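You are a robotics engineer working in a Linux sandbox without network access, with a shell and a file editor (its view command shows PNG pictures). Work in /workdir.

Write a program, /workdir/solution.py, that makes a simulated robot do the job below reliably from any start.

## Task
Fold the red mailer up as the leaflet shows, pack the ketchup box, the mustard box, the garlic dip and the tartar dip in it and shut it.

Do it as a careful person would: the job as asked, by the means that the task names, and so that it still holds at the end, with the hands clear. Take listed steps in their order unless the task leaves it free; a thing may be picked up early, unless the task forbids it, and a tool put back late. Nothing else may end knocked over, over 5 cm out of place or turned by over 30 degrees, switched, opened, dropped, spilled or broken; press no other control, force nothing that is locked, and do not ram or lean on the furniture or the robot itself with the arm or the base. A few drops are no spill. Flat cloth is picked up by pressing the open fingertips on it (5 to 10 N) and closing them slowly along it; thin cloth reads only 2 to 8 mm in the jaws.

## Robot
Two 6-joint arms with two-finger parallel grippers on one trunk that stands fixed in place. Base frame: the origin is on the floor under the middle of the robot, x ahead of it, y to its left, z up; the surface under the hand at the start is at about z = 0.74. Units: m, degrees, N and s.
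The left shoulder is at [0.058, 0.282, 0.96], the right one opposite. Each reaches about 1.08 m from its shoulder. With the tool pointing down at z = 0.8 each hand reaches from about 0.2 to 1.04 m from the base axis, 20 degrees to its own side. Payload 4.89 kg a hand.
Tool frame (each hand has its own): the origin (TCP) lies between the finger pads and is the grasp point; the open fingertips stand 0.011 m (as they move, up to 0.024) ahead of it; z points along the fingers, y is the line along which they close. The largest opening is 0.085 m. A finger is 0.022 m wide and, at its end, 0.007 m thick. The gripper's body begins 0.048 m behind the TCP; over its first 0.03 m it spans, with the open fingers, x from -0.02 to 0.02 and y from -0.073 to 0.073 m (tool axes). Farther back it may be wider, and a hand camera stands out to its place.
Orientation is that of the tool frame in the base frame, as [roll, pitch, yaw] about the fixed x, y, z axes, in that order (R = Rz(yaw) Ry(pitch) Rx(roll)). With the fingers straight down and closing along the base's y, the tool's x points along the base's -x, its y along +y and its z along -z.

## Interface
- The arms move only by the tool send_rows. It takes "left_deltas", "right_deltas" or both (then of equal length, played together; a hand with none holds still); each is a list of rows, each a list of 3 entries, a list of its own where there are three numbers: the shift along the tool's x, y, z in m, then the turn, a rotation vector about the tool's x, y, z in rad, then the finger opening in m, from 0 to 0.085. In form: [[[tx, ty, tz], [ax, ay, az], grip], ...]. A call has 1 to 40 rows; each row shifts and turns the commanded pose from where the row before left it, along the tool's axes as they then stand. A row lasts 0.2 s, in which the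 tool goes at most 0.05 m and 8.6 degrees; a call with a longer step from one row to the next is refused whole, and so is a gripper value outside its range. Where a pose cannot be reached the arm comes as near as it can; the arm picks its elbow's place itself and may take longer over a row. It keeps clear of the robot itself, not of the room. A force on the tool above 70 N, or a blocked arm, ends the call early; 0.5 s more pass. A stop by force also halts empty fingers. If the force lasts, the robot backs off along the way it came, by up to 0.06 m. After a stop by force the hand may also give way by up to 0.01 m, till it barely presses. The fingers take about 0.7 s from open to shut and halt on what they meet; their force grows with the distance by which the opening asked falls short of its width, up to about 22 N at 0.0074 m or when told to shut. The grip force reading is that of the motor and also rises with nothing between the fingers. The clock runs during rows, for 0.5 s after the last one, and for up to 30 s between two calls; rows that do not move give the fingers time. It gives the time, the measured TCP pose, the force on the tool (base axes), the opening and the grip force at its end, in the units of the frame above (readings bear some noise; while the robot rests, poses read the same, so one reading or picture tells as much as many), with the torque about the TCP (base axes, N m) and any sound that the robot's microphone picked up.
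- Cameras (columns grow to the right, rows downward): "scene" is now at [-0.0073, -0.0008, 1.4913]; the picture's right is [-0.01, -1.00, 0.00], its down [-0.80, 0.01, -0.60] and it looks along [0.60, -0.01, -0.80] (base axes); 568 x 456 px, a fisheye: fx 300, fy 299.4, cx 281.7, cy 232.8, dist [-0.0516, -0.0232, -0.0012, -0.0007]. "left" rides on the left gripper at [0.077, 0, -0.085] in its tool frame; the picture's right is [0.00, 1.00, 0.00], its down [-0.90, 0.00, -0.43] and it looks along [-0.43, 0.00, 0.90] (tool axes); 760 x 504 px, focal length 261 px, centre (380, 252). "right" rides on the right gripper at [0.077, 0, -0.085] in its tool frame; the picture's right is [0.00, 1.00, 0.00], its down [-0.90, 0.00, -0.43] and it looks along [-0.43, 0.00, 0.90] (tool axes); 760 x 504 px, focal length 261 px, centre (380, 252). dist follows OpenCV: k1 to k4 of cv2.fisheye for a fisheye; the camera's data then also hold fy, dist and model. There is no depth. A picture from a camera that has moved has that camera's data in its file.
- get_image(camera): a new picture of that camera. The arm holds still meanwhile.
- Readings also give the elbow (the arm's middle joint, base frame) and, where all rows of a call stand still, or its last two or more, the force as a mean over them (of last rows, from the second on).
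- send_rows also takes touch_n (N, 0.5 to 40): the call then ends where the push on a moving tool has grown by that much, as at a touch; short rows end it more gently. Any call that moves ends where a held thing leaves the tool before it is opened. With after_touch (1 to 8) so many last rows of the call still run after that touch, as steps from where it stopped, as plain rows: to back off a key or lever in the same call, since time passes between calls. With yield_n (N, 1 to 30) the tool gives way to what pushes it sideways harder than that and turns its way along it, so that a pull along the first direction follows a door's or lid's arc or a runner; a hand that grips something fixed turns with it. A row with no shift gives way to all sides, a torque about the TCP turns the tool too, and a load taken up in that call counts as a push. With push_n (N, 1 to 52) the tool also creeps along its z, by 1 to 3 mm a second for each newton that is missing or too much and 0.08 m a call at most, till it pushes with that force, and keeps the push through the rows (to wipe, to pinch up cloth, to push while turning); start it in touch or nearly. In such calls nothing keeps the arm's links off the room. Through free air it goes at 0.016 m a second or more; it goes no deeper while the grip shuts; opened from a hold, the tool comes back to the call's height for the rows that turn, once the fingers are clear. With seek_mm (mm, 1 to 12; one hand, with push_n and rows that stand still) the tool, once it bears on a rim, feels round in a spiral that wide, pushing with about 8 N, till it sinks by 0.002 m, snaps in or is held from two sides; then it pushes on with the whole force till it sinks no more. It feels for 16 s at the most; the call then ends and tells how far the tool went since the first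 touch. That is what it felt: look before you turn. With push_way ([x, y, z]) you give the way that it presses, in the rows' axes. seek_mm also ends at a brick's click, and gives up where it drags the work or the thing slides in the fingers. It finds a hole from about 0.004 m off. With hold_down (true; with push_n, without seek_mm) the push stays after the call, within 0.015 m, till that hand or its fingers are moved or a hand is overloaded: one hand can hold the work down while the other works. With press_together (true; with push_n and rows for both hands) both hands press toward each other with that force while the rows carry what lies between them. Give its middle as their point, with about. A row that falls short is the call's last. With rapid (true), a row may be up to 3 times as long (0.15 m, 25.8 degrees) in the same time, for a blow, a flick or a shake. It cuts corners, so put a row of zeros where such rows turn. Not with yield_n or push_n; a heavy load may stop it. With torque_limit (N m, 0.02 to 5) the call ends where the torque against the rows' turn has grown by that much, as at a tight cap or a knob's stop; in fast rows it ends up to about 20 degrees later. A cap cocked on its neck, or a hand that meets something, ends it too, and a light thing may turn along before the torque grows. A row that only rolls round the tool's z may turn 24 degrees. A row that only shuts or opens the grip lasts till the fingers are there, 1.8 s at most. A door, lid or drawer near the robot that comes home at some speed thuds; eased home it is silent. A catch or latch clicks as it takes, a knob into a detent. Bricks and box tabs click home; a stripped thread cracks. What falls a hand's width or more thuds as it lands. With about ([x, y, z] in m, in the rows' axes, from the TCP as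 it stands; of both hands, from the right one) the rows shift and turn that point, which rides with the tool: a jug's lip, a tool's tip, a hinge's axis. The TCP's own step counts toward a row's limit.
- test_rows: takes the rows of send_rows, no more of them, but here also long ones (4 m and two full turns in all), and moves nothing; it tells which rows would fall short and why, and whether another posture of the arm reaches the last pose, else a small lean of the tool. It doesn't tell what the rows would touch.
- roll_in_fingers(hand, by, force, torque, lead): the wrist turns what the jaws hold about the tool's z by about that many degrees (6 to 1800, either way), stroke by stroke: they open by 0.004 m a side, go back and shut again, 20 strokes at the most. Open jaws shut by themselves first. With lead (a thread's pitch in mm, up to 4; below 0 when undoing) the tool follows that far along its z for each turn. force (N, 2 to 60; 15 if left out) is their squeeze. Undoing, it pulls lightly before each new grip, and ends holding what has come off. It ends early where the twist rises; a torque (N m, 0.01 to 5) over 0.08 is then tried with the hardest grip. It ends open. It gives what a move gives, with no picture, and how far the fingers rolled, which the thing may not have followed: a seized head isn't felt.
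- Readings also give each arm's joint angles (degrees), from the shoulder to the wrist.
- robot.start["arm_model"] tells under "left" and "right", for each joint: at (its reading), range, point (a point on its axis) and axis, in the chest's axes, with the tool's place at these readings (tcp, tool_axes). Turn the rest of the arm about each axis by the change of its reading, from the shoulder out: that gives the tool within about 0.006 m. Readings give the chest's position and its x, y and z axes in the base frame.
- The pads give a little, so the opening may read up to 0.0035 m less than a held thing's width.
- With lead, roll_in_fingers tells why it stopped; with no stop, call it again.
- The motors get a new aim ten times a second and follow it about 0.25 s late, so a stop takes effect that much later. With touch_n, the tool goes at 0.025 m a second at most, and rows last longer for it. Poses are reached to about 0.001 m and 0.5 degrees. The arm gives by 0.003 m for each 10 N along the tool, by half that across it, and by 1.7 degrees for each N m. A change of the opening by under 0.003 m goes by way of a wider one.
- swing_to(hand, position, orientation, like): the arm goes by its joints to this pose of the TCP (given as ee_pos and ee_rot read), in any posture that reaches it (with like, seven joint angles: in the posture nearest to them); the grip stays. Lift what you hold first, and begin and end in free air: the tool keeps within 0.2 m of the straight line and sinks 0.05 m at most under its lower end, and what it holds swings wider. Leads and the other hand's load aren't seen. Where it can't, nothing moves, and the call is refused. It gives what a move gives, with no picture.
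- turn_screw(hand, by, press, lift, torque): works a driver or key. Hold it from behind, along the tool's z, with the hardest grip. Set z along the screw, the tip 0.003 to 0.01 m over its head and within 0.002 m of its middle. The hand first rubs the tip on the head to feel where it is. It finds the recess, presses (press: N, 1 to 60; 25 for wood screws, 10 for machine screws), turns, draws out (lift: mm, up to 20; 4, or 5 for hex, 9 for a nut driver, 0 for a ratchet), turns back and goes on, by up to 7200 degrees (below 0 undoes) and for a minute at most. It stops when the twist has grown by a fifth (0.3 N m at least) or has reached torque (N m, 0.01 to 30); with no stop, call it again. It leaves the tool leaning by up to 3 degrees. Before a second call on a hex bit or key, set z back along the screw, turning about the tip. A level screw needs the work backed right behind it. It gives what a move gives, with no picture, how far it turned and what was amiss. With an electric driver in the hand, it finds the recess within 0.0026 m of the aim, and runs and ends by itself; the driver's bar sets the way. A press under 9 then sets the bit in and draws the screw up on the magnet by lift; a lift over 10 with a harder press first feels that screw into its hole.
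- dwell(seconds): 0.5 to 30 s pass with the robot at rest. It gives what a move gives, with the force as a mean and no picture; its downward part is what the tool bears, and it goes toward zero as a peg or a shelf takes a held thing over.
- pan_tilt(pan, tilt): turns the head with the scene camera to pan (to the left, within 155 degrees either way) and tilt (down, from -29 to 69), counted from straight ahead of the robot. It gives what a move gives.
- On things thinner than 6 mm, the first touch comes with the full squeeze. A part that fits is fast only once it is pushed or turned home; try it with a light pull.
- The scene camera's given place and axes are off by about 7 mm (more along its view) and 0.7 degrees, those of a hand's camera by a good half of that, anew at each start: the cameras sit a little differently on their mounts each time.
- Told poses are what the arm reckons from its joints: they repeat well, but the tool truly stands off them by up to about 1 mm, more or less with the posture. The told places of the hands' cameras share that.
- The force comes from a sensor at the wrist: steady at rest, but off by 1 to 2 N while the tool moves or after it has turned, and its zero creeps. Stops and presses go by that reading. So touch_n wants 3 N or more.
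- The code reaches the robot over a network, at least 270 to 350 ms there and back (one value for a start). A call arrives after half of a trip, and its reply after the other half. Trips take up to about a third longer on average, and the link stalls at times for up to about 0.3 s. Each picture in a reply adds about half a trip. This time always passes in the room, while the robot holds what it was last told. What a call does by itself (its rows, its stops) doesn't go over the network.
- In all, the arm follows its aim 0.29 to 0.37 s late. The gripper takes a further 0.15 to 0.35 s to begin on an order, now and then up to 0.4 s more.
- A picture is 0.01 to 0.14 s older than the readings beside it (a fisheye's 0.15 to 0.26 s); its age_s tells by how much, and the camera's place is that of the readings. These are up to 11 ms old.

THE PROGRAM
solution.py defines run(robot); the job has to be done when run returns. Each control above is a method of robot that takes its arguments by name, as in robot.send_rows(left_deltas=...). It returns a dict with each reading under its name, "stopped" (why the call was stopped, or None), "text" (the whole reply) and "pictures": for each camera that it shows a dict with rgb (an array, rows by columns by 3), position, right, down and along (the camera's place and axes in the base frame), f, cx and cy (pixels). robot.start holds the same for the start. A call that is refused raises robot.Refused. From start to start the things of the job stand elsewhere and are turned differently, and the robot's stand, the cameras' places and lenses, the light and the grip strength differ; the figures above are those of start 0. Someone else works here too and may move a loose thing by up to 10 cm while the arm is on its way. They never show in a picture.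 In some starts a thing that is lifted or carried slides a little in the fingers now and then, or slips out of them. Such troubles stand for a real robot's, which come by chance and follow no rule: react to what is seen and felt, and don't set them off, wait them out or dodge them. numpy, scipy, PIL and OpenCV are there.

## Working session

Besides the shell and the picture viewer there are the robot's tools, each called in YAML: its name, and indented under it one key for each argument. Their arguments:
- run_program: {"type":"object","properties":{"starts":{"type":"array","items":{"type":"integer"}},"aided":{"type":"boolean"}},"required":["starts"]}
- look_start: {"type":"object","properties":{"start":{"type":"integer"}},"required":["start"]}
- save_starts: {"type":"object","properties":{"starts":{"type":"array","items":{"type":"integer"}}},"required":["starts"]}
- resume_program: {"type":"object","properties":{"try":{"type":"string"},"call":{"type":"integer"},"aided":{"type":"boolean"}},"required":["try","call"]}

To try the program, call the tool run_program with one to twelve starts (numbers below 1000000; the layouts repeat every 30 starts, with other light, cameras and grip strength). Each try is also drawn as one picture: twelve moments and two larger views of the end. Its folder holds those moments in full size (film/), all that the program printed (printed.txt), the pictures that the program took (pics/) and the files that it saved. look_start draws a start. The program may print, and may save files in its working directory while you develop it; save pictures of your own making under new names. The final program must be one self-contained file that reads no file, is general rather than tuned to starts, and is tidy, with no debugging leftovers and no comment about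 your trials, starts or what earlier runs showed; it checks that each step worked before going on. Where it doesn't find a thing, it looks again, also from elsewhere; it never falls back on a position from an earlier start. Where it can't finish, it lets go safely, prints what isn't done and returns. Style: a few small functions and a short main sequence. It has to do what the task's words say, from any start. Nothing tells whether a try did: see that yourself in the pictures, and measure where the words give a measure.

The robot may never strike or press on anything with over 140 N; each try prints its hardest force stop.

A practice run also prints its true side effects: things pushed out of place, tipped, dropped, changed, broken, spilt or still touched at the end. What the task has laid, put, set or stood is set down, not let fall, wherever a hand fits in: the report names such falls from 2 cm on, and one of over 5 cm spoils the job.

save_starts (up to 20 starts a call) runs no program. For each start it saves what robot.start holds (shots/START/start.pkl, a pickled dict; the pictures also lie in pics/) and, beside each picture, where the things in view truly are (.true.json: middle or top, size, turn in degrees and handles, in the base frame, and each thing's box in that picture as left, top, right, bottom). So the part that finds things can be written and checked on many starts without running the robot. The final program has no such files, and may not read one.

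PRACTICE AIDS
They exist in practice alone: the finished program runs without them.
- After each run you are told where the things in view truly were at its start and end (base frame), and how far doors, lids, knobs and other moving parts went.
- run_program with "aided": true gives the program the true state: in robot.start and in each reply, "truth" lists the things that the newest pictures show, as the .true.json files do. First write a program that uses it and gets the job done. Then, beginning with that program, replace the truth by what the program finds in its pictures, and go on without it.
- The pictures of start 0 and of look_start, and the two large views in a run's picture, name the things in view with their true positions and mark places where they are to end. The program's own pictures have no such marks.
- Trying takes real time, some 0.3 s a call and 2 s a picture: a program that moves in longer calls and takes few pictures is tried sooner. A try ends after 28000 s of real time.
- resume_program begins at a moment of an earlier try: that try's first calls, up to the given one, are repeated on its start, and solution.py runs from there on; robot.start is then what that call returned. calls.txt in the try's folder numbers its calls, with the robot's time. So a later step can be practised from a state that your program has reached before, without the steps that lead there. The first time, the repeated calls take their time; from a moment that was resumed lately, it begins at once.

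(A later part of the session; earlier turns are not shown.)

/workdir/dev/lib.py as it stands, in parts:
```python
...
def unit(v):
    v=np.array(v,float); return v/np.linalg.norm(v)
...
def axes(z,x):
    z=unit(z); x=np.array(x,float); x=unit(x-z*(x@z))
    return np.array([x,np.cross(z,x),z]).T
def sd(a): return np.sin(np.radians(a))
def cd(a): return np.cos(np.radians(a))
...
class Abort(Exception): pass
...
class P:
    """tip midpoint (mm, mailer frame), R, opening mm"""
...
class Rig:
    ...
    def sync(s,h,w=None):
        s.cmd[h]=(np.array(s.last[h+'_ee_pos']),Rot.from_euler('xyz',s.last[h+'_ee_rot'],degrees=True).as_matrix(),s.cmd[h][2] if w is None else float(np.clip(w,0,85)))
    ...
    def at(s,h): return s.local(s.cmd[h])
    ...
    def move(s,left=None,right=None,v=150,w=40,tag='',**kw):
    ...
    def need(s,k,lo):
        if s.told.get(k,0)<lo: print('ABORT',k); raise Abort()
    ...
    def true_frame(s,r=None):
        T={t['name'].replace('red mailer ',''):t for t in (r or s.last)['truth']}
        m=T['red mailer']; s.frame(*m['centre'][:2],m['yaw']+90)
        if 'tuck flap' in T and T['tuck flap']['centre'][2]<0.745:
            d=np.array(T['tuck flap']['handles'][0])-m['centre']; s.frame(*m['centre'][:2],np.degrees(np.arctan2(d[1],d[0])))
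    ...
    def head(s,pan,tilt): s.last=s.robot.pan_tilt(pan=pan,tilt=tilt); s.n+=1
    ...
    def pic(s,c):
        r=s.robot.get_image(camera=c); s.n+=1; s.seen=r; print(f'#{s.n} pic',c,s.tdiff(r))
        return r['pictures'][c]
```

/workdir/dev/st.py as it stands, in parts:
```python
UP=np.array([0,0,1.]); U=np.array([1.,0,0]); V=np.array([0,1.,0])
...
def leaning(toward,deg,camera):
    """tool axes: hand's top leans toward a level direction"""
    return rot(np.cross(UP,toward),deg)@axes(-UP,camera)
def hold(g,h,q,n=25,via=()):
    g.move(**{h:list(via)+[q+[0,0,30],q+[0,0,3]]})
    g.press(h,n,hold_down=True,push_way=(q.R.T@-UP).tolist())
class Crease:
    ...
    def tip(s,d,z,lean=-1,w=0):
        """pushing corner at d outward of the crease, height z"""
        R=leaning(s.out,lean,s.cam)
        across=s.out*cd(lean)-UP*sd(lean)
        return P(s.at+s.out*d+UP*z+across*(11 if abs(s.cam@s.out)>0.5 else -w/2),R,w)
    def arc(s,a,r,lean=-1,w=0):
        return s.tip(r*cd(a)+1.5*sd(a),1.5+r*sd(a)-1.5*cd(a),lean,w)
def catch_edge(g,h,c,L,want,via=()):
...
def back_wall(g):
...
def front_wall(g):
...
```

```bash
cd /workdir; ls; cat mk.sh lg.sh mont.py; cat dev/lib.py
```

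```text
__pycache__
dev
lg.sh
mk.sh
mont.py
pics
rect.py
runs
shots
solution.py
start0
#!/bin/bash
cd /workdir; cat dev/lib.py "$@" > solution.py; python3 -m py_compile solution.py; date
#!/bin/bash
cd /workdir; d=$(ls -d runs/* | sort -V | tail -1); echo $d $(date +%T); tail -n ${1:-200} $d/log.txt | cut -c1-260; tail -5 $d/printed.txt
import sys,glob,os
from PIL import Image,ImageDraw
# usage: mont.py run cols scale pattern... [crop=l,t,r,b]
a=sys.argv[1:]; crop=None
if a[-1].startswith('crop='): crop=tuple(map(int,a.pop()[5:].split(',')))
d=sorted(glob.glob('runs/*'),key=lambda x:int(x[5:].split('_')[0]))[-1] if a[0]=='last' else glob.glob(f'runs/{a[0]}_*')[0]
fs=[f for p in a[3:] for f in sorted(glob.glob(f'{d}/{p}' if '/' in p or p.endswith('png') else f'{d}/pics/{p}.png')) if '/000_' not in f]
cols=int(a[1]); sc=float(a[2]); ims=[]
for f in fs:
    im=Image.open(f).convert('RGB')
    if crop: im=im.crop(crop)
    im=im.resize((int(im.width*sc),int(im.height*sc)),Image.LANCZOS); ImageDraw.Draw(im).text((3,3),os.path.basename(f),fill=(255,255,0)); ims.append(im)
w=max(i.width for i in ims);h=max(i.height for i in ims)
W=Image.new('RGB',(w*min(cols,len(ims)),h*((len(ims)+cols-1)//cols)))
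for i,im in enumerate(ims): W.paste(im,(w*(i%cols),h*(i//cols)))
W.save('pics/a.png'); print(W.size,len(ims))
import numpy as np
from scipy.spatial.transform import Rotation as Rot
MM=1e-3
import builtins
def print(*a):
    with open('log.txt','a') as f: builtins.print(*a,file=f)
def unit(v):
    v=np.array(v,float); return v/np.linalg.norm(v)
def tip_reach(w):
    """mm from TCP to finger tips, opening w mm"""
    return np.sqrt(57.5**2-(w/2-5.7)**2)-33.5
def axes(z,x):
    z=unit(z); x=np.array(x,float); x=unit(x-z*(x@z))
    return np.array([x,np.cross(z,x),z]).T
def sd(a): return np.sin(np.radians(a))
def cd(a): return np.cos(np.radians(a))
def rot(ax,deg): return Rot.from_rotvec(unit(ax)*np.radians(deg)).as_matrix()
class Abort(Exception): pass
def run(robot):
    g=Rig(robot)
    try: main(g)
    except Abort: pass
class P:
    """tip midpoint (mm, mailer frame), R, opening mm"""
    def __init__(s,p,R,w=0): s.p=np.array(p,float); s.R=R; s.w=w
    def __add__(s,d): return P(s.p+np.array(d,float),s.R,s.w)
    def grip(s,w): return P(s.p,s.R,w)
class Rig:
    def __init__(s,robot):
        s.robot=robot; s.last=robot.start; s.o=np.array([0,0,0.74]); s.F=np.eye(3); s.cmd={}; s.n=0
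        for h in ('left','right'): s.sync(h, s.last[h+'_width']/MM if s.last[h+'_grasp_force']<10 else 0)
    def sync(s,h,w=None):
        s.cmd[h]=(np.array(s.last[h+'_ee_pos']),Rot.from_euler('xyz',s.last[h+'_ee_rot'],degrees=True).as_matrix(),s.cmd[h][2] if w is None else float(np.clip(w,0,85)))
    def frame(s,x,y,deg): s.o=np.array([x,y,s.o[2]]); s.F=rot([0,0,1],deg)
    def base(s,q):
        R=s.F@q.R
        return (s.o+s.F@q.p*MM-R[:,2]*tip_reach(q.w)*MM,R,q.w)
    def local(s,c):
        return P(s.F.T@((c[0]-s.o)/MM+c[1][:,2]*tip_reach(c[2])),s.F.T@c[1],c[2])
    def at(s,h): return s.local(s.cmd[h])
    def meas(s,h): return s.local((np.array(s.last[h+'_ee_pos']),Rot.from_euler('xyz',s.last[h+'_ee_rot'],degrees=True).as_matrix(),s.last[h+'_width']/MM))
    def force(s,h): return s.F.T@np.array(s.last.get(h+'_mean force',s.last[h+'_contact_force']))
    def move(s,left=None,right=None,v=150,w=40,tag='',**kw):
        paths={h:([q] if isinstance(q,P) else list(q)) for h,q in (('left',left),('right',right)) if q is not None}
        N=max(map(len,paths.values())); rows={h:[] for h in paths}
        for h in paths: s.sync(h) if s.resync else None
        cur=dict(s.cmd)
        for i in range(N):
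            goal={h:s.base(q[min(i,len(q)-1)]) for h,q in paths.items()}
            rv={h:Rot.from_matrix(cur[h][1].T@goal[h][1]).as_rotvec() for h in paths}
            n=max(1,*[int(np.ceil(max(np.linalg.norm(goal[h][0]-cur[h][0])/(v*MM*0.2),np.degrees(np.linalg.norm(rv[h]))/(w*0.2),abs(goal[h][2]-cur[h][2])/20)-1e-6)) for h in paths])
            for h in paths:
                p,R,g=cur[h]
                for k in range(n):
                    Rk=R@Rot.from_rotvec(rv[h]*k/n).as_matrix()
                    rows[h].append([(Rk.T@(goal[h][0]-p)/n).tolist(),(rv[h]/n).tolist(),float(np.clip(g+(goal[h][2]-g)*(k+1)/n,0,85))*MM])
                cur[h]=goal[h]
        M=len(next(iter(rows.values())))
        for a in range(0,M,40):
            s.last=s.robot.send_rows(**{h+'_deltas':r[a:a+40] for h,r in rows.items()},**kw); s.n+=1
            if s.last['stopped']: break
        s.cmd=cur
        if s.last['stopped'] or kw:
            for h in paths: s.sync(h)
        s.log(tag,paths)
        if s.last['stopped'] and not kw: raise Abort()
        return s.last['stopped']
    def need(s,k,lo):
        if s.told.get(k,0)<lo: print('ABORT',k); raise Abort()
    resync=False
    def log(s,tag,hs=('left','right')):
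        t=f"#{s.n} {s.last['time_s']:.0f}s {tag}"
        for h in hs:
            m=s.meas(h); t+=f" |{h[0]} {np.round(m.p,1).tolist()} e{np.round(m.p-s.at(h).p,1).tolist()} w{m.w:.1f} F{np.round(s.force(h),1).tolist()}"
        extra=[l for l in s.last['text'].split('\n') if not l.startswith(('time_s','left_','right_','chest','head','left joints','right joints'))]
        print(t.replace(', ',','),*['TOUCH' if 'as was asked' in e else e[:170] for e in extra],s.tdiff())
    told={}
    def tdiff(s,r=None):
        out=[]
        for t in (r or s.last).get('truth',[]):
            k=t['name'].replace('red mailer ','')
            if 'now' in t: k=''.join(x[0] for x in k.split()).upper(); v=round(t['now'])
            elif k=='red mailer': k='M'; v=tuple([round(c*1000) for c in t['centre']]+[round(t['yaw']),round(t['tilt'])])
            else: continue
            if s.told.get(k,0)!=v: out.append(f'{k}={v}'.replace(' ',''))
            s.told[k]=v
        return ' '.join(sorted(out))
    def true_frame(s,r=None):
        T={t['name'].replace('red mailer ',''):t for t in (r or s.last)['truth']}
        m=T['red mailer']; s.frame(*m['centre'][:2],m['yaw']+90)
        if 'tuck flap' in T and T['tuck flap']['centre'][2]<0.745:
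            d=np.array(T['tuck flap']['handles'][0])-m['centre']; s.frame(*m['centre'][:2],np.degrees(np.arctan2(d[1],d[0])))
    def press(s,h,n,**kw):
        s.last=s.robot.send_rows(**{h+'_deltas':[[[0,0,0],[0,0,0],s.cmd[h][2]*MM]]*5},push_n=n,**kw); s.n+=1
        s.sync(h); s.log('press',[h])
    def swing(s,h,q,**kw):
        p,R,w=s.base(q)
        s.last=s.robot.swing_to(hand=h,position=p.tolist(),orientation=Rot.from_matrix(R).as_euler('xyz',degrees=True).tolist(),**kw); s.n+=1
        s.cmd[h]=(p,R,s.cmd[h][2]); s.log('swing',[h]); print('    joints',s.last[h+'_joint angles'])
    def head(s,pan,tilt): s.last=s.robot.pan_tilt(pan=pan,tilt=tilt); s.n+=1
    def dwell(s,t): s.last=s.robot.dwell(seconds=t); s.n+=1; s.log('dwell')
    def pic(s,c):
        r=s.robot.get_image(camera=c); s.n+=1; s.seen=r; print(f'#{s.n} pic',c,s.tdiff(r))
        return r['pictures'][c]
```

```bash
cd /workdir; cat dev/st.py; cat dev/e3.py; ls dev runs
```

```text
UP=np.array([0,0,1.]); U=np.array([1.,0,0]); V=np.array([0,1.,0])
SIDE={'left':1,'right':-1}
def leaning(toward,deg,camera):
    """tool axes: hand's top leans toward a level direction"""
    return rot(np.cross(UP,toward),deg)@axes(-UP,camera)
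def hold(g,h,q,n=25,via=()):
    g.move(**{h:list(via)+[q+[0,0,30],q+[0,0,3]]})
    g.press(h,n,hold_down=True,push_way=(q.R.T@-UP).tolist())
class Crease:
    def __init__(s,at,out,camera): s.at=np.array(at,float); s.out=np.array(out,float); s.cam=np.array(camera,float)
    def tip(s,d,z,lean=-1,w=0):
        """pushing corner at d outward of the crease, height z"""
        R=leaning(s.out,lean,s.cam)
        across=s.out*cd(lean)-UP*sd(lean)
        return P(s.at+s.out*d+UP*z+across*(11 if abs(s.cam@s.out)>0.5 else -w/2),R,w)
    def arc(s,a,r,lean=-1,w=0):
        return s.tip(r*cd(a)+1.5*sd(a),1.5+r*sd(a)-1.5*cd(a),lean,w)
def catch_edge(g,h,c,L,want,via=()):
    g.move(**{h:list(via)+[c.tip(L+6,30),c.tip(L+6,3)]})
    g.move(**{h:c.tip(L+6,-3)},touch_n=4,v=8,tag='table')
    z=g.at(h).p[2]-c.tip(0,0).p[2]-0.6
    d=L-want/3.5
    for _ in range(5):
        g.move(**{h:c.tip(d,z)},v=15,tag='bite')
        miss=want-g.force(h)@c.out
        if miss<1.5: break
        d-=miss/2.8
    return d
def back_wall(g):
    RH=leaning(unit([-1,-0.5,0]),35,-V)
    hold(g,'right',P([160,0,6.5],RH),35)
    c=Crease([264.9,0,0],U,-U)
    r=catch_edge(g,'left',c,62.5,10)
    g.pic('left')
    g.move(left=[c.arc(a,r) for a in (2,5,10,15,20,25,30,40,50,60)],v=50); g.need('TF',30)
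    g.move(left=c.tip(75,50))
    g.move(right=g.at('right')+[0,0,20])
    hold(g,'right',P([-45,-10,6.5],RH),25)
    R=leaning(V,50,-U)
    def hook(a): return P([66.5+237*cd(a),83,5.5+237*sd(a)],R)
    g.move(left=[c.tip(75,50)+[0,100,0],hook(0)+[0,35,30],hook(0)+[0,35,0]])
    g.move(left=[hook(a) for a in range(0,61,5)],v=100); g.need('BW',25)
    g.move(left=[hook(a) for a in range(65,106,5)],v=120)
    c=Crease([66.5,70,0],U,-U)
    g.move(left=[c.arc(103,232,5),c.arc(100,150,20),c.arc(98,90,25),c.arc(100,55,25)],v=100)
    g.move(left=[c.arc(a,55,25) for a in range(110,151,10)],v=60)
    g.move(left=[c.arc(a,55,25) for a in (160,168)],v=60)
    g.pic('scene')
    g.move(left=[c.arc(a,55,25) for a in range(160,79,-10)]+[c.tip(130,120,25)])
def front_wall(g):
    g.move(right=[g.at('right')+[0,0,20],P([-150,-22,40],axes(-UP,-U))])
    q=P([20,48,5],leaning(V,25,-U),0)
    hold(g,'left',q,35,via=[P([190,230,150],leaning(V,10,-U),0),P([0,230,150],q.R),q+[-20,30,100]])
    c=Crease([-66.5,-22,0],-U,-U)
    r=catch_edge(g,'right',c,69,10)
    g.move(right=[c.arc(a,r) for a in (2,5,10,15,20,25,30)],v=50); g.need('FW',15)
    g.move(right=[c.arc(a,np.interp(a,[55,90],[r,56])) for a in range(35,151,5)],v=60)
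    g.move(right=[c.arc(a,56) for a in range(155,176,5)],v=60)
    g.pic('left')
    g.move(right=[c.arc(a,56) for a in range(170,79,-10)]+[c.tip(12,100)])
def main(g):
    g.head(15,60); g.pic('scene'); g.true_frame(g.seen)
    back_wall(g); g.pic('scene'); g.true_frame(g.seen)
    front_wall(g); g.pic('scene')
dev:
e1.py
e2.py
e3.py
e4.py
lib.py
st.py

runs:
003_start2
004_start2
005_start9
006_start9
007_start9
008_start9
009_start9
010_start9
011_start9
012_start9
013_start9
014_start9
015_start9
016_start9
```

```bash
cd /workdir; cat runs/016_start9/log.txt | cut -c1-400; python3 - <<'E'
import re
s=open('dev/lib.py').read()
s=s.replace("        if s.last['stopped'] and not kw: raise Abort()","        if (s.last['stopped'] and not kw) or 'reach' in s.last['text'] or 'would meet' in s.last['text']: raise Abort()")
open('dev/lib.py','w').write(s)
E
cat > dev/e3.py <<'E'
def main(g):
    g.head(15,60); g.pic('scene'); g.true_frame(g.seen)
    g.move(left=P([370,60,150],axes(-UP,-U),0))
    back_wall(g); g.pic('scene'); g.true_frame(g.seen)
    front_wall(g); g.pic('scene')
E
./mk.sh dev/st.py dev/e3.py; ls shots/9/pics
```

```text
#2 pic scene M=(483,184,741,-85,0)
#3 6s  |r [123.6,-147.8,109.7] e[-36.4,-147.8,100.2] w20.9 F[-0.2,-4.0,3.8] right hand out of reach, approached as far as the arm can: row 16 (row 16: the arm would meet the other arm; short by 0.02 m and 3.0 degrees) 
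#4 8s press |r [121.1,-147.7,93.6] e[0.0,0.0,0.0] w0.0 F[-1.0,-2.4,3.2] right hand out of reach, approached as far as the arm can: row 3 (row 3: the arm would meet the robot's body; short by 0.0 m and 0.0 degrees) 
#5 12s  |l [344.4,0.2,2.7] e[-0.0,0.2,-0.5] w0.0 F[-1.3,0.3,-1.1] 
#6 13s table |l [344.0,-0.1,0.2] e[0.0,0.0,0.0] w0.0 F[0.7,0.8,-0.2] TOUCH 
#7 15s bite |l [336.7,0.1,0.3] e[1.1,0.1,0.7] w0.0 F[0.9,0.1,1.9] M=(481,183,741,-85,0)
#8 16s bite |l [333.7,-0.3,0.3] e[1.4,-0.3,0.7] w0.0 F[2.2,0.3,2.5] M=(478,183,741,-85,0)
#9 17s bite |l [330.4,-0.3,0.1] e[0.9,-0.3,0.5] w0.0 F[2.1,-0.6,3.0] M=(475,183,741,-85,0)
#10 18s bite |l [327.8,-0.7,0.4] e[1.1,-0.7,0.8] w0.0 F[2.1,0.4,3.4] M=(472,182,741,-85,0)
#11 20s bite |l [324.7,-0.7,0.5] e[0.9,-0.7,0.9] w0.0 F[2.5,0.1,2.4] M=(469,182,741,-85,0)
#12 pic left 
#13 23s  |l [300.8,-0.2,39.9] e[0.9,-0.2,-0.3] w0.0 F[0.4,-0.1,-0.4] M=(466,182,741,-85,0)
ABORT TF
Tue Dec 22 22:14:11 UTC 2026
000_left.json
000_left.png
000_left.true.json
000_right.json
000_right.png
000_right.true.json
000_scene.json
000_scene.png
000_scene.true.json
```

run_program:
  starts: [9]
  aided: true

```text
start 9: the program ran to its end; ended at 24 s after 10 calls; force stops 0; side effects: sampler lid is still touched; picture: runs/017_start9/film.png
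truly, at the start (base frame, m): red mailer middle [0.483, 0.184, 0.741], turned -85.0 degrees; ketchup box middle [0.513, -0.283, 0.758], turned 139.0 degrees; red mailer inside top [0.487, 0.184, 0.743], turned -85.0 degrees; mustard box middle [0.576, -0.226, 0.758], turned 139.0 degrees; garlic dip middle [0.613, -0.373, 0.758], turned 49.0 degrees; tartar dip middle [0.668, -0.31, 0.758], turned 49.0 degrees; red mailer back wall middle [0.584, 0.192, 0.741], turned to -0.0 degrees (shut 90.0, open 0.0); red mailer right back ear middle [0.594, 0.058, 0.741], turned to 0.0 degrees (shut 90.0, open 0.0); red mailer right outer wall middle [0.495, 0.041, 0.741], turned to 0.0 degrees (shut 90.0, open 0.0); red mailer right wall top middle [0.498, 0.003, 0.741], turned to 0.0 degrees (shut 90.0, open 0.0); red mailer lid middle [0.683, 0.201, 0.741], turned to 0.0 degrees (shut 90.0, open 0.0); red mailer right lid wing middle [0.694, 0.078, 0.741], turned to 0.0 degrees (shut 90.0, open 0.0); red mailer right inner wall middle [0.501, -0.034, 0.741], turned to 0.0 degrees (shut 90.0, open 0.0); red mailer front wall middle [0.383, 0.175, 0.741], turned to 0.0 degrees (shut 90.0, open 0.0); red mailer right front ear middle [0.395, 0.041, 0.741], turned to -0.0 degrees (shut 90.0, open 0.0); red mailer left back ear middle [0.571, 0.327, 0.741], turned to 0.0 degrees (shut 90.0, open 0.0)
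truly, at the end (base frame, m): red mailer middle [0.483, 0.184, 0.742], turned -85.0 degrees; red mailer inside top [0.487, 0.184, 0.743], turned -85.0 degrees; red mailer back wall middle [0.584, 0.192, 0.741], turned to -0.1 degrees (shut 90.0, open 0.0); red mailer lid middle [0.683, 0.201, 0.741], turned to 0.1 degrees (shut 90.0, open 0.0); red mailer tuck flap middle [0.776, 0.209, 0.754], turned to 22.7 degrees (shut 90.0, open 0.0); red mailer right lid wing middle [0.694, 0.078, 0.742], turned to 0.3 degrees (shut 90.0, open 0.0); red mailer left lid wing middle [0.673, 0.323, 0.742], turned to 0.2 degrees (shut 90.0, open 0.0); red mailer left back ear middle [0.571, 0.327, 0.742], turned to 0.1 degrees (shut 90.0, open 0.0); red mailer right outer wall middle [0.495, 0.041, 0.741], turned to 0.0 degrees (shut 90.0, open 0.0); red mailer left outer wall middle [0.471, 0.326, 0.742], turned to -0.0 degrees (shut 90.0, open 0.0); red mailer right wall top middle [0.498, 0.004, 0.741], turned to 0.0 degrees (shut 90.0, open 0.0); red mailer left wall top middle [0.468, 0.364, 0.742], turned to -0.0 degrees (shut 90.0, open 0.0); red mailer front wall middle [0.383, 0.175, 0.742], turned to 0.0 degrees (shut 90.0, open 0.0); red mailer right inner wall middle [0.502, -0.034, 0.742], turned to -0.0 degrees (shut 90.0, open 0.0); red mailer left inner wall middle [0.465, 0.401, 0.742], turned to -0.0 degrees (shut 90.0, open 0.0); red mailer right front ear middle [0.395, 0.041, 0.741], turned to 0.0 degrees (shut 90.0, open 0.0)
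truly, parts that move: red mailer back wall turns from 90 (shut) to 0 (open) degrees: -0 at the start, -0.1 to -0 on the way, -0.1 at the end; red mailer right back ear turns from 90 (shut) to 0 (open) degrees: 0 at the start, 0 to 0.1 on the way, 0.1 at the end; red mailer right outer wall turns from 90 (shut) to 0 (open) degrees: 0 at the start, 0 to 0 on the way, 0 at the end; red mailer right wall top turns from 90 (shut) to 0 (open) degrees: 0 at the start, 0 to 0 on the way, 0 at the end; red mailer lid turns from 90 (shut) to 0 (open) degrees: 0 at the start, 0 to 0.1 on the way, 0.1 at the end; red mailer right lid wing turns from 90 (shut) to 0 (open) degrees: 0 at the start, 0 to 0.3 on the way, 0.3 at the end; red mailer right inner wall turns from 90 (shut) to 0 (open) degrees: 0 at the start, 0 to 0 on the way, -0 at the end; red mailer front wall turns from 90 (shut) to 0 (open) degrees: 0 at the start, 0 to 0 on the way, 0 at the end
```

```bash
cd /workdir; ./lg.sh
```

```text
runs/017_start9 22:16:16
#2 pic scene M=(483,184,741,-85,0)
#3 6s  |l [370.3,59.8,150.0] e[0.3,-0.2,-0.0] w0.0 F[-0.9,0.9,-0.5] 
#4 11s  |r [159.7,0.4,9.4] e[-0.3,0.4,-0.1] w0.0 F[-1.7,-0.3,2.5] 
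#5 13s press |r [159.7,-0.3,5.6] e[0.0,0.0,0.0] w0.0 F[-5.6,-3.7,22.7] M=(483,184,742,-85,0)
#6 16s  |l [344.7,0.2,3.7] e[0.3,0.2,0.5] w0.0 F[-0.6,0.7,-0.7] 
#7 18s table |l [344.7,-0.2,0.4] e[0.0,0.0,0.0] w0.0 F[-0.5,-0.2,1.2] TOUCH 
#8 19s bite |l [338.8,1.0,0.9] e[3.3,1.0,1.1] w0.0 F[10.7,0.5,0.9] 
#9 pic left 
#10 23s  |l [307.1,0.7,52.2] e[0.1,0.7,-0.4] w0.0 F[0.1,0.2,-0.3] TF=23
ABORT TF
```

```bash
cd /workdir; python3 - <<'E'
s=open('dev/st.py').read()
s=s.replace("""    g.pic('left')
    g.move(left=[c.arc(a,r) for a in (2,5,10,15,20,25,30,40,50,60)],v=50); g.need('TF',30)""","""    g.move(left=[c.arc(a,np.interp(a,[35,60],[r,r-4])) for a in (2,5,10,15,20,25,30,40,50,60)],v=50)""")
open('dev/st.py','w').write(s)
E
./mk.sh dev/st.py dev/e3.py
```

```text
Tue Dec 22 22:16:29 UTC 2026
```

run_program:
  starts: [9]
  aided: true

```text
start 9: the program ran to its end; ended at 40 s after 15 calls; force stops 0; side effects: sampler is still touched; picture: runs/018_start9/film.png
truly, at the start (base frame, m): red mailer middle [0.483, 0.184, 0.741], turned -85.0 degrees; ketchup box middle [0.513, -0.283, 0.758], turned 139.0 degrees; red mailer inside top [0.487, 0.184, 0.743], turned -85.0 degrees; mustard box middle [0.576, -0.226, 0.758], turned 139.0 degrees; garlic dip middle [0.613, -0.373, 0.758], turned 49.0 degrees; tartar dip middle [0.668, -0.31, 0.758], turned 49.0 degrees; red mailer back wall middle [0.584, 0.192, 0.741], turned to -0.0 degrees (shut 90.0, open 0.0); red mailer right back ear middle [0.594, 0.058, 0.741], turned to 0.0 degrees (shut 90.0, open 0.0); red mailer right outer wall middle [0.495, 0.041, 0.741], turned to 0.0 degrees (shut 90.0, open 0.0); red mailer right wall top middle [0.498, 0.003, 0.741], turned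 to 0.0 degrees (shut 90.0, open 0.0); red mailer lid middle [0.683, 0.201, 0.741], turned to 0.0 degrees (shut 90.0, open 0.0); red mailer right lid wing middle [0.694, 0.078, 0.741], turned to 0.0 degrees (shut 90.0, open 0.0); red mailer right inner wall middle [0.501, -0.034, 0.741], turned to 0.0 degrees (shut 90.0, open 0.0); red mailer front wall middle [0.383, 0.175, 0.741], turned to 0.0 degrees (shut 90.0, open 0.0); red mailer right front ear middle [0.395, 0.041, 0.741], turned to -0.0 degrees (shut 90.0, open 0.0); red mailer left back ear middle [0.571, 0.327, 0.741], turned to 0.0 degrees (shut 90.0, open 0.0)
truly, at the end (base frame, m): red mailer middle [0.484, 0.182, 0.741], turned -87.0 degrees; ketchup box middle [0.513, -0.283, 0.758], turned 139.0 degrees; red mailer inside top [0.488, 0.183, 0.743], turned -87.0 degrees; mustard box middle [0.576, -0.226, 0.758], turned 139.0 degrees; garlic dip middle [0.613, -0.373, 0.758], turned 49.0 degrees; tartar dip middle [0.668, -0.31, 0.758], turned 49.0 degrees; red mailer front wall middle [0.384, 0.177, 0.742], turned to 0.2 degrees (shut 90.0, open 0.0); red mailer right front ear middle [0.392, 0.042, 0.742], turned to 0.2 degrees (shut 90.0, open 0.0); red mailer right outer wall middle [0.492, 0.04, 0.742], turned to 0.1 degrees (shut 90.0, open 0.0); red mailer left front ear middle [0.378, 0.312, 0.742], turned to 0.0 degrees (shut 90.0, open 0.0); red mailer back wall middle [0.586, 0.188, 0.742], turned to 0.3 degrees (shut 90.0, open 0.0); red mailer left outer wall middle [0.477, 0.325, 0.742], turned to 0.1 degrees (shut 90.0, open 0.0); red mailer right wall top middle [0.494, 0.002, 0.742], turned to -0.0 degrees (shut 90.0, open 0.0); red mailer right back ear middle [0.591, 0.053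, 0.742], turned to 0.1 degrees (shut 90.0, open 0.0); red mailer left wall top middle [0.475, 0.363, 0.742], turned to -0.0 degrees (shut 90.0, open 0.0); red mailer right inner wall middle [0.496, -0.035, 0.742], turned to -0.0 degrees (shut 90.0, open 0.0)
truly, parts that move: red mailer back wall turns from 90 (shut) to 0 (open) degrees: -0 at the start, -0.1 to 0.3 on the way, 0.3 at the end; red mailer right back ear turns from 90 (shut) to 0 (open) degrees: 0 at the start, 0 to 0.1 on the way, 0.1 at the end; red mailer right outer wall turns from 90 (shut) to 0 (open) degrees: 0 at the start, 0 to 0.1 on the way, 0.1 at the end; red mailer right wall top turns from 90 (shut) to 0 (open) degrees: 0 at the start, 0 to 0 on the way, -0 at the end; red mailer lid turns from 90 (shut) to 0 (open) degrees: 0 at the start, 0 to 0.1 on the way, -0 at the end; red mailer right lid wing turns from 90 (shut) to 0 (open) degrees: 0 at the start, 0 to 0.3 on the way, 0.3 at the end; red mailer right inner wall turns from 90 (shut) to 0 (open) degrees: 0 at the start, 0 to 0 on the way, -0 at the end; red mailer front wall turns from 90 (shut) to 0 (open) degrees: 0 at the start, 0 to 0.2 on the way, 0.2 at the end
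```

```bash
cd /workdir; ./lg.sh
```

```text
runs/018_start9 22:18:46
#2 pic scene M=(483,184,741,-85,0)
#3 5s  |l [370.1,59.9,150.1] e[0.1,-0.1,0.1] w0.0 F[-0.8,0.3,-0.3] 
#4 11s  |r [159.4,-0.5,9.9] e[-0.6,-0.5,0.4] w0.0 F[-0.8,-0.0,2.7] 
#5 12s press |r [159.9,-0.0,5.5] e[0.0,0.0,0.0] w0.0 F[-5.7,-3.9,22.6] M=(483,184,742,-85,0)
#6 16s  |l [344.8,0.1,3.7] e[0.4,0.1,0.5] w0.0 F[-1.1,0.7,-0.1] 
#7 17s table |l [344.8,0.1,0.3] e[0.0,0.0,0.0] w0.0 F[0.6,-0.3,1.9] TOUCH 
#8 19s bite |l [338.8,0.0,0.7] e[3.3,0.0,1.0] w0.0 F[11.8,-0.9,1.2] 
#9 22s  |l [309.0,0.3,54.9] e[4.0,0.3,5.8] w0.0 F[10.8,-0.2,10.3] TF=58
#10 24s  |l [350.6,0.6,50.4] e[-0.3,0.6,0.2] w0.0 F[0.3,1.1,0.8] TF=26
#11 25s  |r [159.9,-0.7,7.4] e[0.0,-0.7,-18.1] w0.0 F[-1.4,-0.5,2.8] 
#12 28s  |r [-44.8,-11.3,5.7] e[0.2,-1.3,-3.8] w0.0 F[-2.3,-3.6,23.3] M=(483,184,741,-85,0)
#13 30s press |r [-44.7,-11.3,5.7] e[0.0,0.0,0.0] w0.0 F[-2.7,-3.9,25.0] 
#14 33s  |l [303.1,118.4,4.7] e[-0.4,0.4,-0.8] w0.0 F[0.1,0.7,0.5] 
#15 39s  |l [184.1,82.9,209.2] e[-0.9,-0.1,-1.6] w0.0 F[1.0,0.6,0.8] M=(484,182,741,-87,0)
ABORT BW
```

```bash
cd /workdir; grep -h "FW=" runs/*/log.txt | cut -c1-170 | head -70
```

```text
#17 27s  |r [-140.5,-60.7,1.9] e[-1.1,-0.7,-1.4] w0.0 F[-3.4,-1.8,-1.0] FW=2
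#18 28s  |r [-138.3,-60.0,6.3] e[0.8,0.0,-0.4] w0.0 F[0.5,0.5,-0.1] FW=1
#19 31s  |r [-136.6,-62.4,0.9] e[-3.6,-2.4,-2.1] w0.0 F[-10.3,-5.2,-0.8] FW=1 M=(487,181,741,-84,0)
#20 32s  |r [-135.8,-62.5,3.9] e[-3.1,-2.5,-2.2] w0.0 F[-9.4,-4.7,-0.8] FW=4
#21 33s  |r [-135.1,-62.3,8.2] e[-3.0,-2.3,-2.1] w0.0 F[-8.2,-4.2,-1.6] FW=7
#22 35s  |r [-128.8,-60.3,20.3] e[0.6,-0.3,-0.2] w0.0 F[0.1,0.1,-0.5] FW=0 M=(488,181,741,-84,0)
#32 48s  |r [-99.0,-59.7,5.4] e[-1.9,0.3,-1.1] w60.7 F[-4.3,-1.1,-1.3] FW=2
#33 50s  |r [-98.8,-59.8,8.1] e[-2.0,0.2,-1.7] w61.2 F[-5.7,-1.8,-1.0] FW=4
#34 51s  |r [-96.0,-59.4,13.1] e[0.3,0.6,-0.8] w60.1 F[0.1,0.6,0.1] FW=0 M=(488,180,741,-84,0)
#14 25s  |r [-85.0,-35.0,13.7] e[-1.2,-0.0,-0.0] w80.7 F[-2.3,-0.5,-1.4] BW=2 FW=3 M=(493,185,744,-85,2)
#15 27s  |r [-81.0,-34.5,25.2] e[-1.0,0.5,-0.1] w80.7 F[-2.9,-0.5,-1.4] BW=5 FW=4 M=(495,185,748,-85,5)
#16 29s  |r [-102.6,-35.0,8.6] e[-0.6,0.0,0.1] w80.3 F[0.1,-0.2,0.4] BW=0 FW=0 M=(495,185,741,-85,0)
#12 23s  |r [-92.4,-35.6,13.6] e[-4.7,-0.6,-1.0] w82.1 F[-9.6,-1.0,-1.8] FW=10 M=(484,184,742,-85,0)
#13 25s  |r [-88.2,-35.5,25.9] e[-4.5,-0.5,-1.1] w82.5 F[-11.9,-1.4,-1.4] BW=1 FW=17 M=(485,184,743,-85,1)
#14 27s  |r [-78.6,-35.6,41.8] e[-4.1,-0.6,0.1] w82.5 F[-8.7,0.1,0.7] BW=0 FW=35 M=(485,184,741,-85,0)
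#17 30s  |r [-100.1,-35.5,41.7] e[-0.6,-0.5,-0.1] w80.3 F[0.1,-0.0,-0.5] FW=13
#22 44s to 60 |r [-104.5,-35.1,48.3] e[-2.1,-0.1,-0.7] w0.0 F[-3.4,-0.8,-1.0] FW=65 M=(486,184,742,-85,0)
#23 47s back |r [-163.4,-35.1,3.5] e[-1.1,-0.1,0.7] w0.0 F[2.0,0.6,3.6] FW=31 M=(486,184,741,-85,0)
#25 52s to 90 |r [-76.0,-35.3,57.6] e[-2.5,-0.3,-0.4] w0.0 F[-3.2,0.5,-0.6] FW=92
#26 56s back |r [-163.3,-35.5,3.7] e[-1.0,-0.5,0.9] w0.0 F[2.2,0.1,2.4] FW=46
#28 62s to 110 |r [-55.9,-35.1,54.4] e[-2.2,-0.1,-0.1] w0.0 F[-3.1,-0.2,0.9] FW=109
#29 66s back |r [-163.3,-35.7,3.5] e[-1.1,-0.7,0.7] w0.0 F[2.8,0.1,3.1] FW=55
#31 72s to 130 |r [-37.8,-35.1,44.6] e[-1.5,-0.1,0.1] w0.0 F[-1.9,-1.7,2.1] FW=129
#32 77s back |r [-163.6,-35.1,3.7] e[-1.4,-0.1,0.8] w0.0 F[2.6,0.1,3.1] FW=66
#10 23s  |r [-90.6,-35.4,12.4] e[-2.7,-0.4,-1.1] w85.6 F[-8.4,-0.9,-2.1] FW=8 M=(484,184,742,-85,0)
#13 26s  |r [-89.6,-35.2,14.2] e[0.3,-0.2,0.6] w85.1 F[-0.2,-0.6,-0.5] FW=0 M=(484,184,741,-85,0)
#19 37s  |r [-93.5,-35.0,30.9] e[-0.4,0.0,-0.5] w85.1 F[0.1,-0.5,-0.9] FW=1
#25 47s  |r [-116.9,-34.9,27.6] e[-2.3,0.1,-1.5] w41.6 F[-5.4,1.7,-2.2] FW=8 M=(484,184,742,-85,0)
#26 48s  |r [-116.8,-35.0,27.7] e[-2.2,0.0,-1.4] w41.6 F[-5.3,1.6,-2.1] FW=9
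#27 50s  |r [-115.2,-35.8,29.0] e[0.4,-0.8,-0.2] w40.5 F[-0.1,-0.5,0.2] FW=0 M=(484,184,741,-85,0)
#39 71s  |r [-144.0,-34.7,9.7] e[-3.7,0.3,-1.4] w0.0 F[-8.9,2.4,-2.2] FW=8 M=(485,184,742,-85,0)
#43 76s  |r [-149.4,-34.8,11.7] e[-0.1,0.2,0.6] w0.0 F[1.1,0.6,-0.7] FW=0 M=(485,184,741,-85,0)
```

```bash
cd /workdir
python3 - <<'E'
s=open('dev/st.py').read()
a=s.index('def back_wall')
s=s[:a]+'''def release(g,h):
    g.move(**{h:g.at(h)+[0,0,45]},tag='release'); g.sync(h)
def lift_edge(g,h,c,L,to=90,via=()):
    r=catch_edge(g,h,c,L,10,via)
    g.move(**{h:[c.arc(a,np.interp(a,[25,60,90],[r,r-3,r-4])) for a in [2,5,10,15,20,25]+list(range(30,to+1,10))]},v=50,tag='lift')
def back_wall(g):
    RH=leaning(unit([-1,-0.5,0]),35,-V)
    hold(g,'right',P([160,0,6.5],RH),35)
    c=Crease([264.9,0,0],U,-U)
    lift_edge(g,'left',c,62.5,100)
    g.move(left=[c.tip(10,80),c.tip(70,80)]); g.need('TF',35)
    release(g,'right')
    hold(g,'right',P([0,-150,6.5],leaning(-V,35,U)),30)
    R=leaning(V,50,-U)
    def hook(a): return P([66.5+238*cd(a),80,5.5+238*sd(a)],R)
    g.move(left=[c.tip(70,80)+[0,100,0],hook(0)+[0,35,30],hook(0)+[0,35,0]])
    g.move(left=hook(0))
    g.pic('left')
    g.move(left=[hook(a) for a in range(0,31,5)],v=100); g.pic('scene'); g.need('BW',10)
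    g.move(left=[hook(a) for a in range(35,91,5)],v=120); g.pic('scene')
    g.move(left=[hook(a) for a in range(95,131,5)],v=120); g.pic('scene')
    g.move(left=[hook(a) for a in range(135,151,5)],v=120); g.pic('scene')
'''
open('dev/st.py','w').write(s)
E
cat > dev/e3.py <<'E'
def main(g):
    g.head(15,60); g.pic('scene'); g.true_frame(g.seen)
    g.move(left=P([370,60,150],axes(-UP,-U),0))
    back_wall(g)
E
sed -i 's/P(\[0,-150,6.5\],leaning(-V,35,U))/P([0,-190,6.5],leaning(-V,35,U))/' dev/st.py
./mk.sh dev/st.py dev/e3.py
```

```text
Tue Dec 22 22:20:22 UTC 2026
```

run_program:
  starts: [9]
  aided: true

```text
start 9: the program ran to its end; ended at 41 s after 18 calls; force stops 0; side effects: sampler flap is still touched; sampler right inner is still touched; picture: runs/019_start9/film.png
truly, at the start (base frame, m): red mailer middle [0.483, 0.184, 0.741], turned -85.0 degrees; ketchup box middle [0.513, -0.283, 0.758], turned 139.0 degrees; red mailer inside top [0.487, 0.184, 0.743], turned -85.0 degrees; mustard box middle [0.576, -0.226, 0.758], turned 139.0 degrees; garlic dip middle [0.613, -0.373, 0.758], turned 49.0 degrees; tartar dip middle [0.668, -0.31, 0.758], turned 49.0 degrees; red mailer back wall middle [0.584, 0.192, 0.741], turned to -0.0 degrees (shut 90.0, open 0.0); red mailer right back ear middle [0.594, 0.058, 0.741], turned to 0.0 degrees (shut 90.0, open 0.0); red mailer right outer wall middle [0.495, 0.041, 0.741], turned to 0.0 degrees (shut 90.0, open 0.0); red mailer right wall top middle [0.498, 0.003, 0.741], turned to 0.0 degrees (shut 90.0, open 0.0); red mailer lid middle [0.683, 0.201, 0.741], turned to 0.0 degrees (shut 90.0, open 0.0); red mailer right lid wing middle [0.694, 0.078, 0.741],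 turned to 0.0 degrees (shut 90.0, open 0.0); red mailer right inner wall middle [0.501, -0.034, 0.741], turned to 0.0 degrees (shut 90.0, open 0.0); red mailer front wall middle [0.383, 0.175, 0.741], turned to 0.0 degrees (shut 90.0, open 0.0); red mailer right front ear middle [0.395, 0.041, 0.741], turned to -0.0 degrees (shut 90.0, open 0.0); red mailer left back ear middle [0.571, 0.327, 0.741], turned to 0.0 degrees (shut 90.0, open 0.0)
truly, at the end (base frame, m): red mailer middle [0.483, 0.184, 0.753], turned -85.0 degrees; red mailer inside top [0.487, 0.184, 0.755], turned -85.0 degrees; mustard box middle [0.576, -0.226, 0.758], turned 139.0 degrees; garlic dip middle [0.613, -0.373, 0.758], turned 49.0 degrees; tartar dip middle [0.668, -0.31, 0.758], turned 49.0 degrees; red mailer right inner wall middle [0.502, -0.033, 0.741], turned to 1.7 degrees (shut 90.0, open 0.0); red mailer right wall top middle [0.498, 0.004, 0.741], turned to 1.6 degrees (shut 90.0, open 0.0); red mailer right outer wall middle [0.495, 0.041, 0.743], turned to 1.1 degrees (shut 90.0, open 0.0); red mailer left lid wing middle [0.667, 0.319, 0.803], turned to 0.3 degrees (shut 90.0, open 0.0); red mailer tuck flap middle [0.74, 0.198, 0.849], turned to 59.2 degrees (shut 90.0, open 0.0); red mailer right back ear middle [0.593, 0.057, 0.751], turned to 0.1 degrees (shut 90.0, open 0.0); red mailer right front ear middle [0.395, 0.041, 0.744], turned to 0.4 degrees (shut 90.0, open 0.0); red mailer lid middle [0.676, 0.197, 0.793], turned to 10.6 degrees (shut 90.0, open 0.0); red mailer left back ear middle [0.57, 0.326, 0.77], turned to 0.1 degrees (shut 90.0, open 0.0); red mailer right lid wing middle [0.688, 0.075, 0.785], turned to 0.4 degrees (shut 90.0, open 0.0);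 red mailer back wall middle [0.583, 0.192, 0.761], turned to 12.4 degrees (shut 90.0, open 0.0)
truly, parts that move: red mailer back wall turns from 90 (shut) to 0 (open) degrees: -0 at the start, -0.1 to 12.4 on the way, 12.4 at the end; red mailer right back ear turns from 90 (shut) to 0 (open) degrees: 0 at the start, 0 to 0.1 on the way, 0.1 at the end; red mailer right outer wall turns from 90 (shut) to 0 (open) degrees: 0 at the start, 0 to 1.1 on the way, 1.1 at the end; red mailer right wall top turns from 90 (shut) to 0 (open) degrees: 0 at the start, -0.6 to 1.6 on the way, 1.6 at the end; red mailer lid turns from 90 (shut) to 0 (open) degrees: 0 at the start, 0 to 10.6 on the way, 10.6 at the end; red mailer right lid wing turns from 90 (shut) to 0 (open) degrees: 0 at the start, 0 to 0.4 on the way, 0.4 at the end; red mailer right inner wall turns from 90 (shut) to 0 (open) degrees: 0 at the start, 0 to 1.7 on the way, 1.7 at the end; red mailer front wall turns from 90 (shut) to 0 (open) degrees: 0 at the start, 0 to 0 on the way, 0 at the end
```

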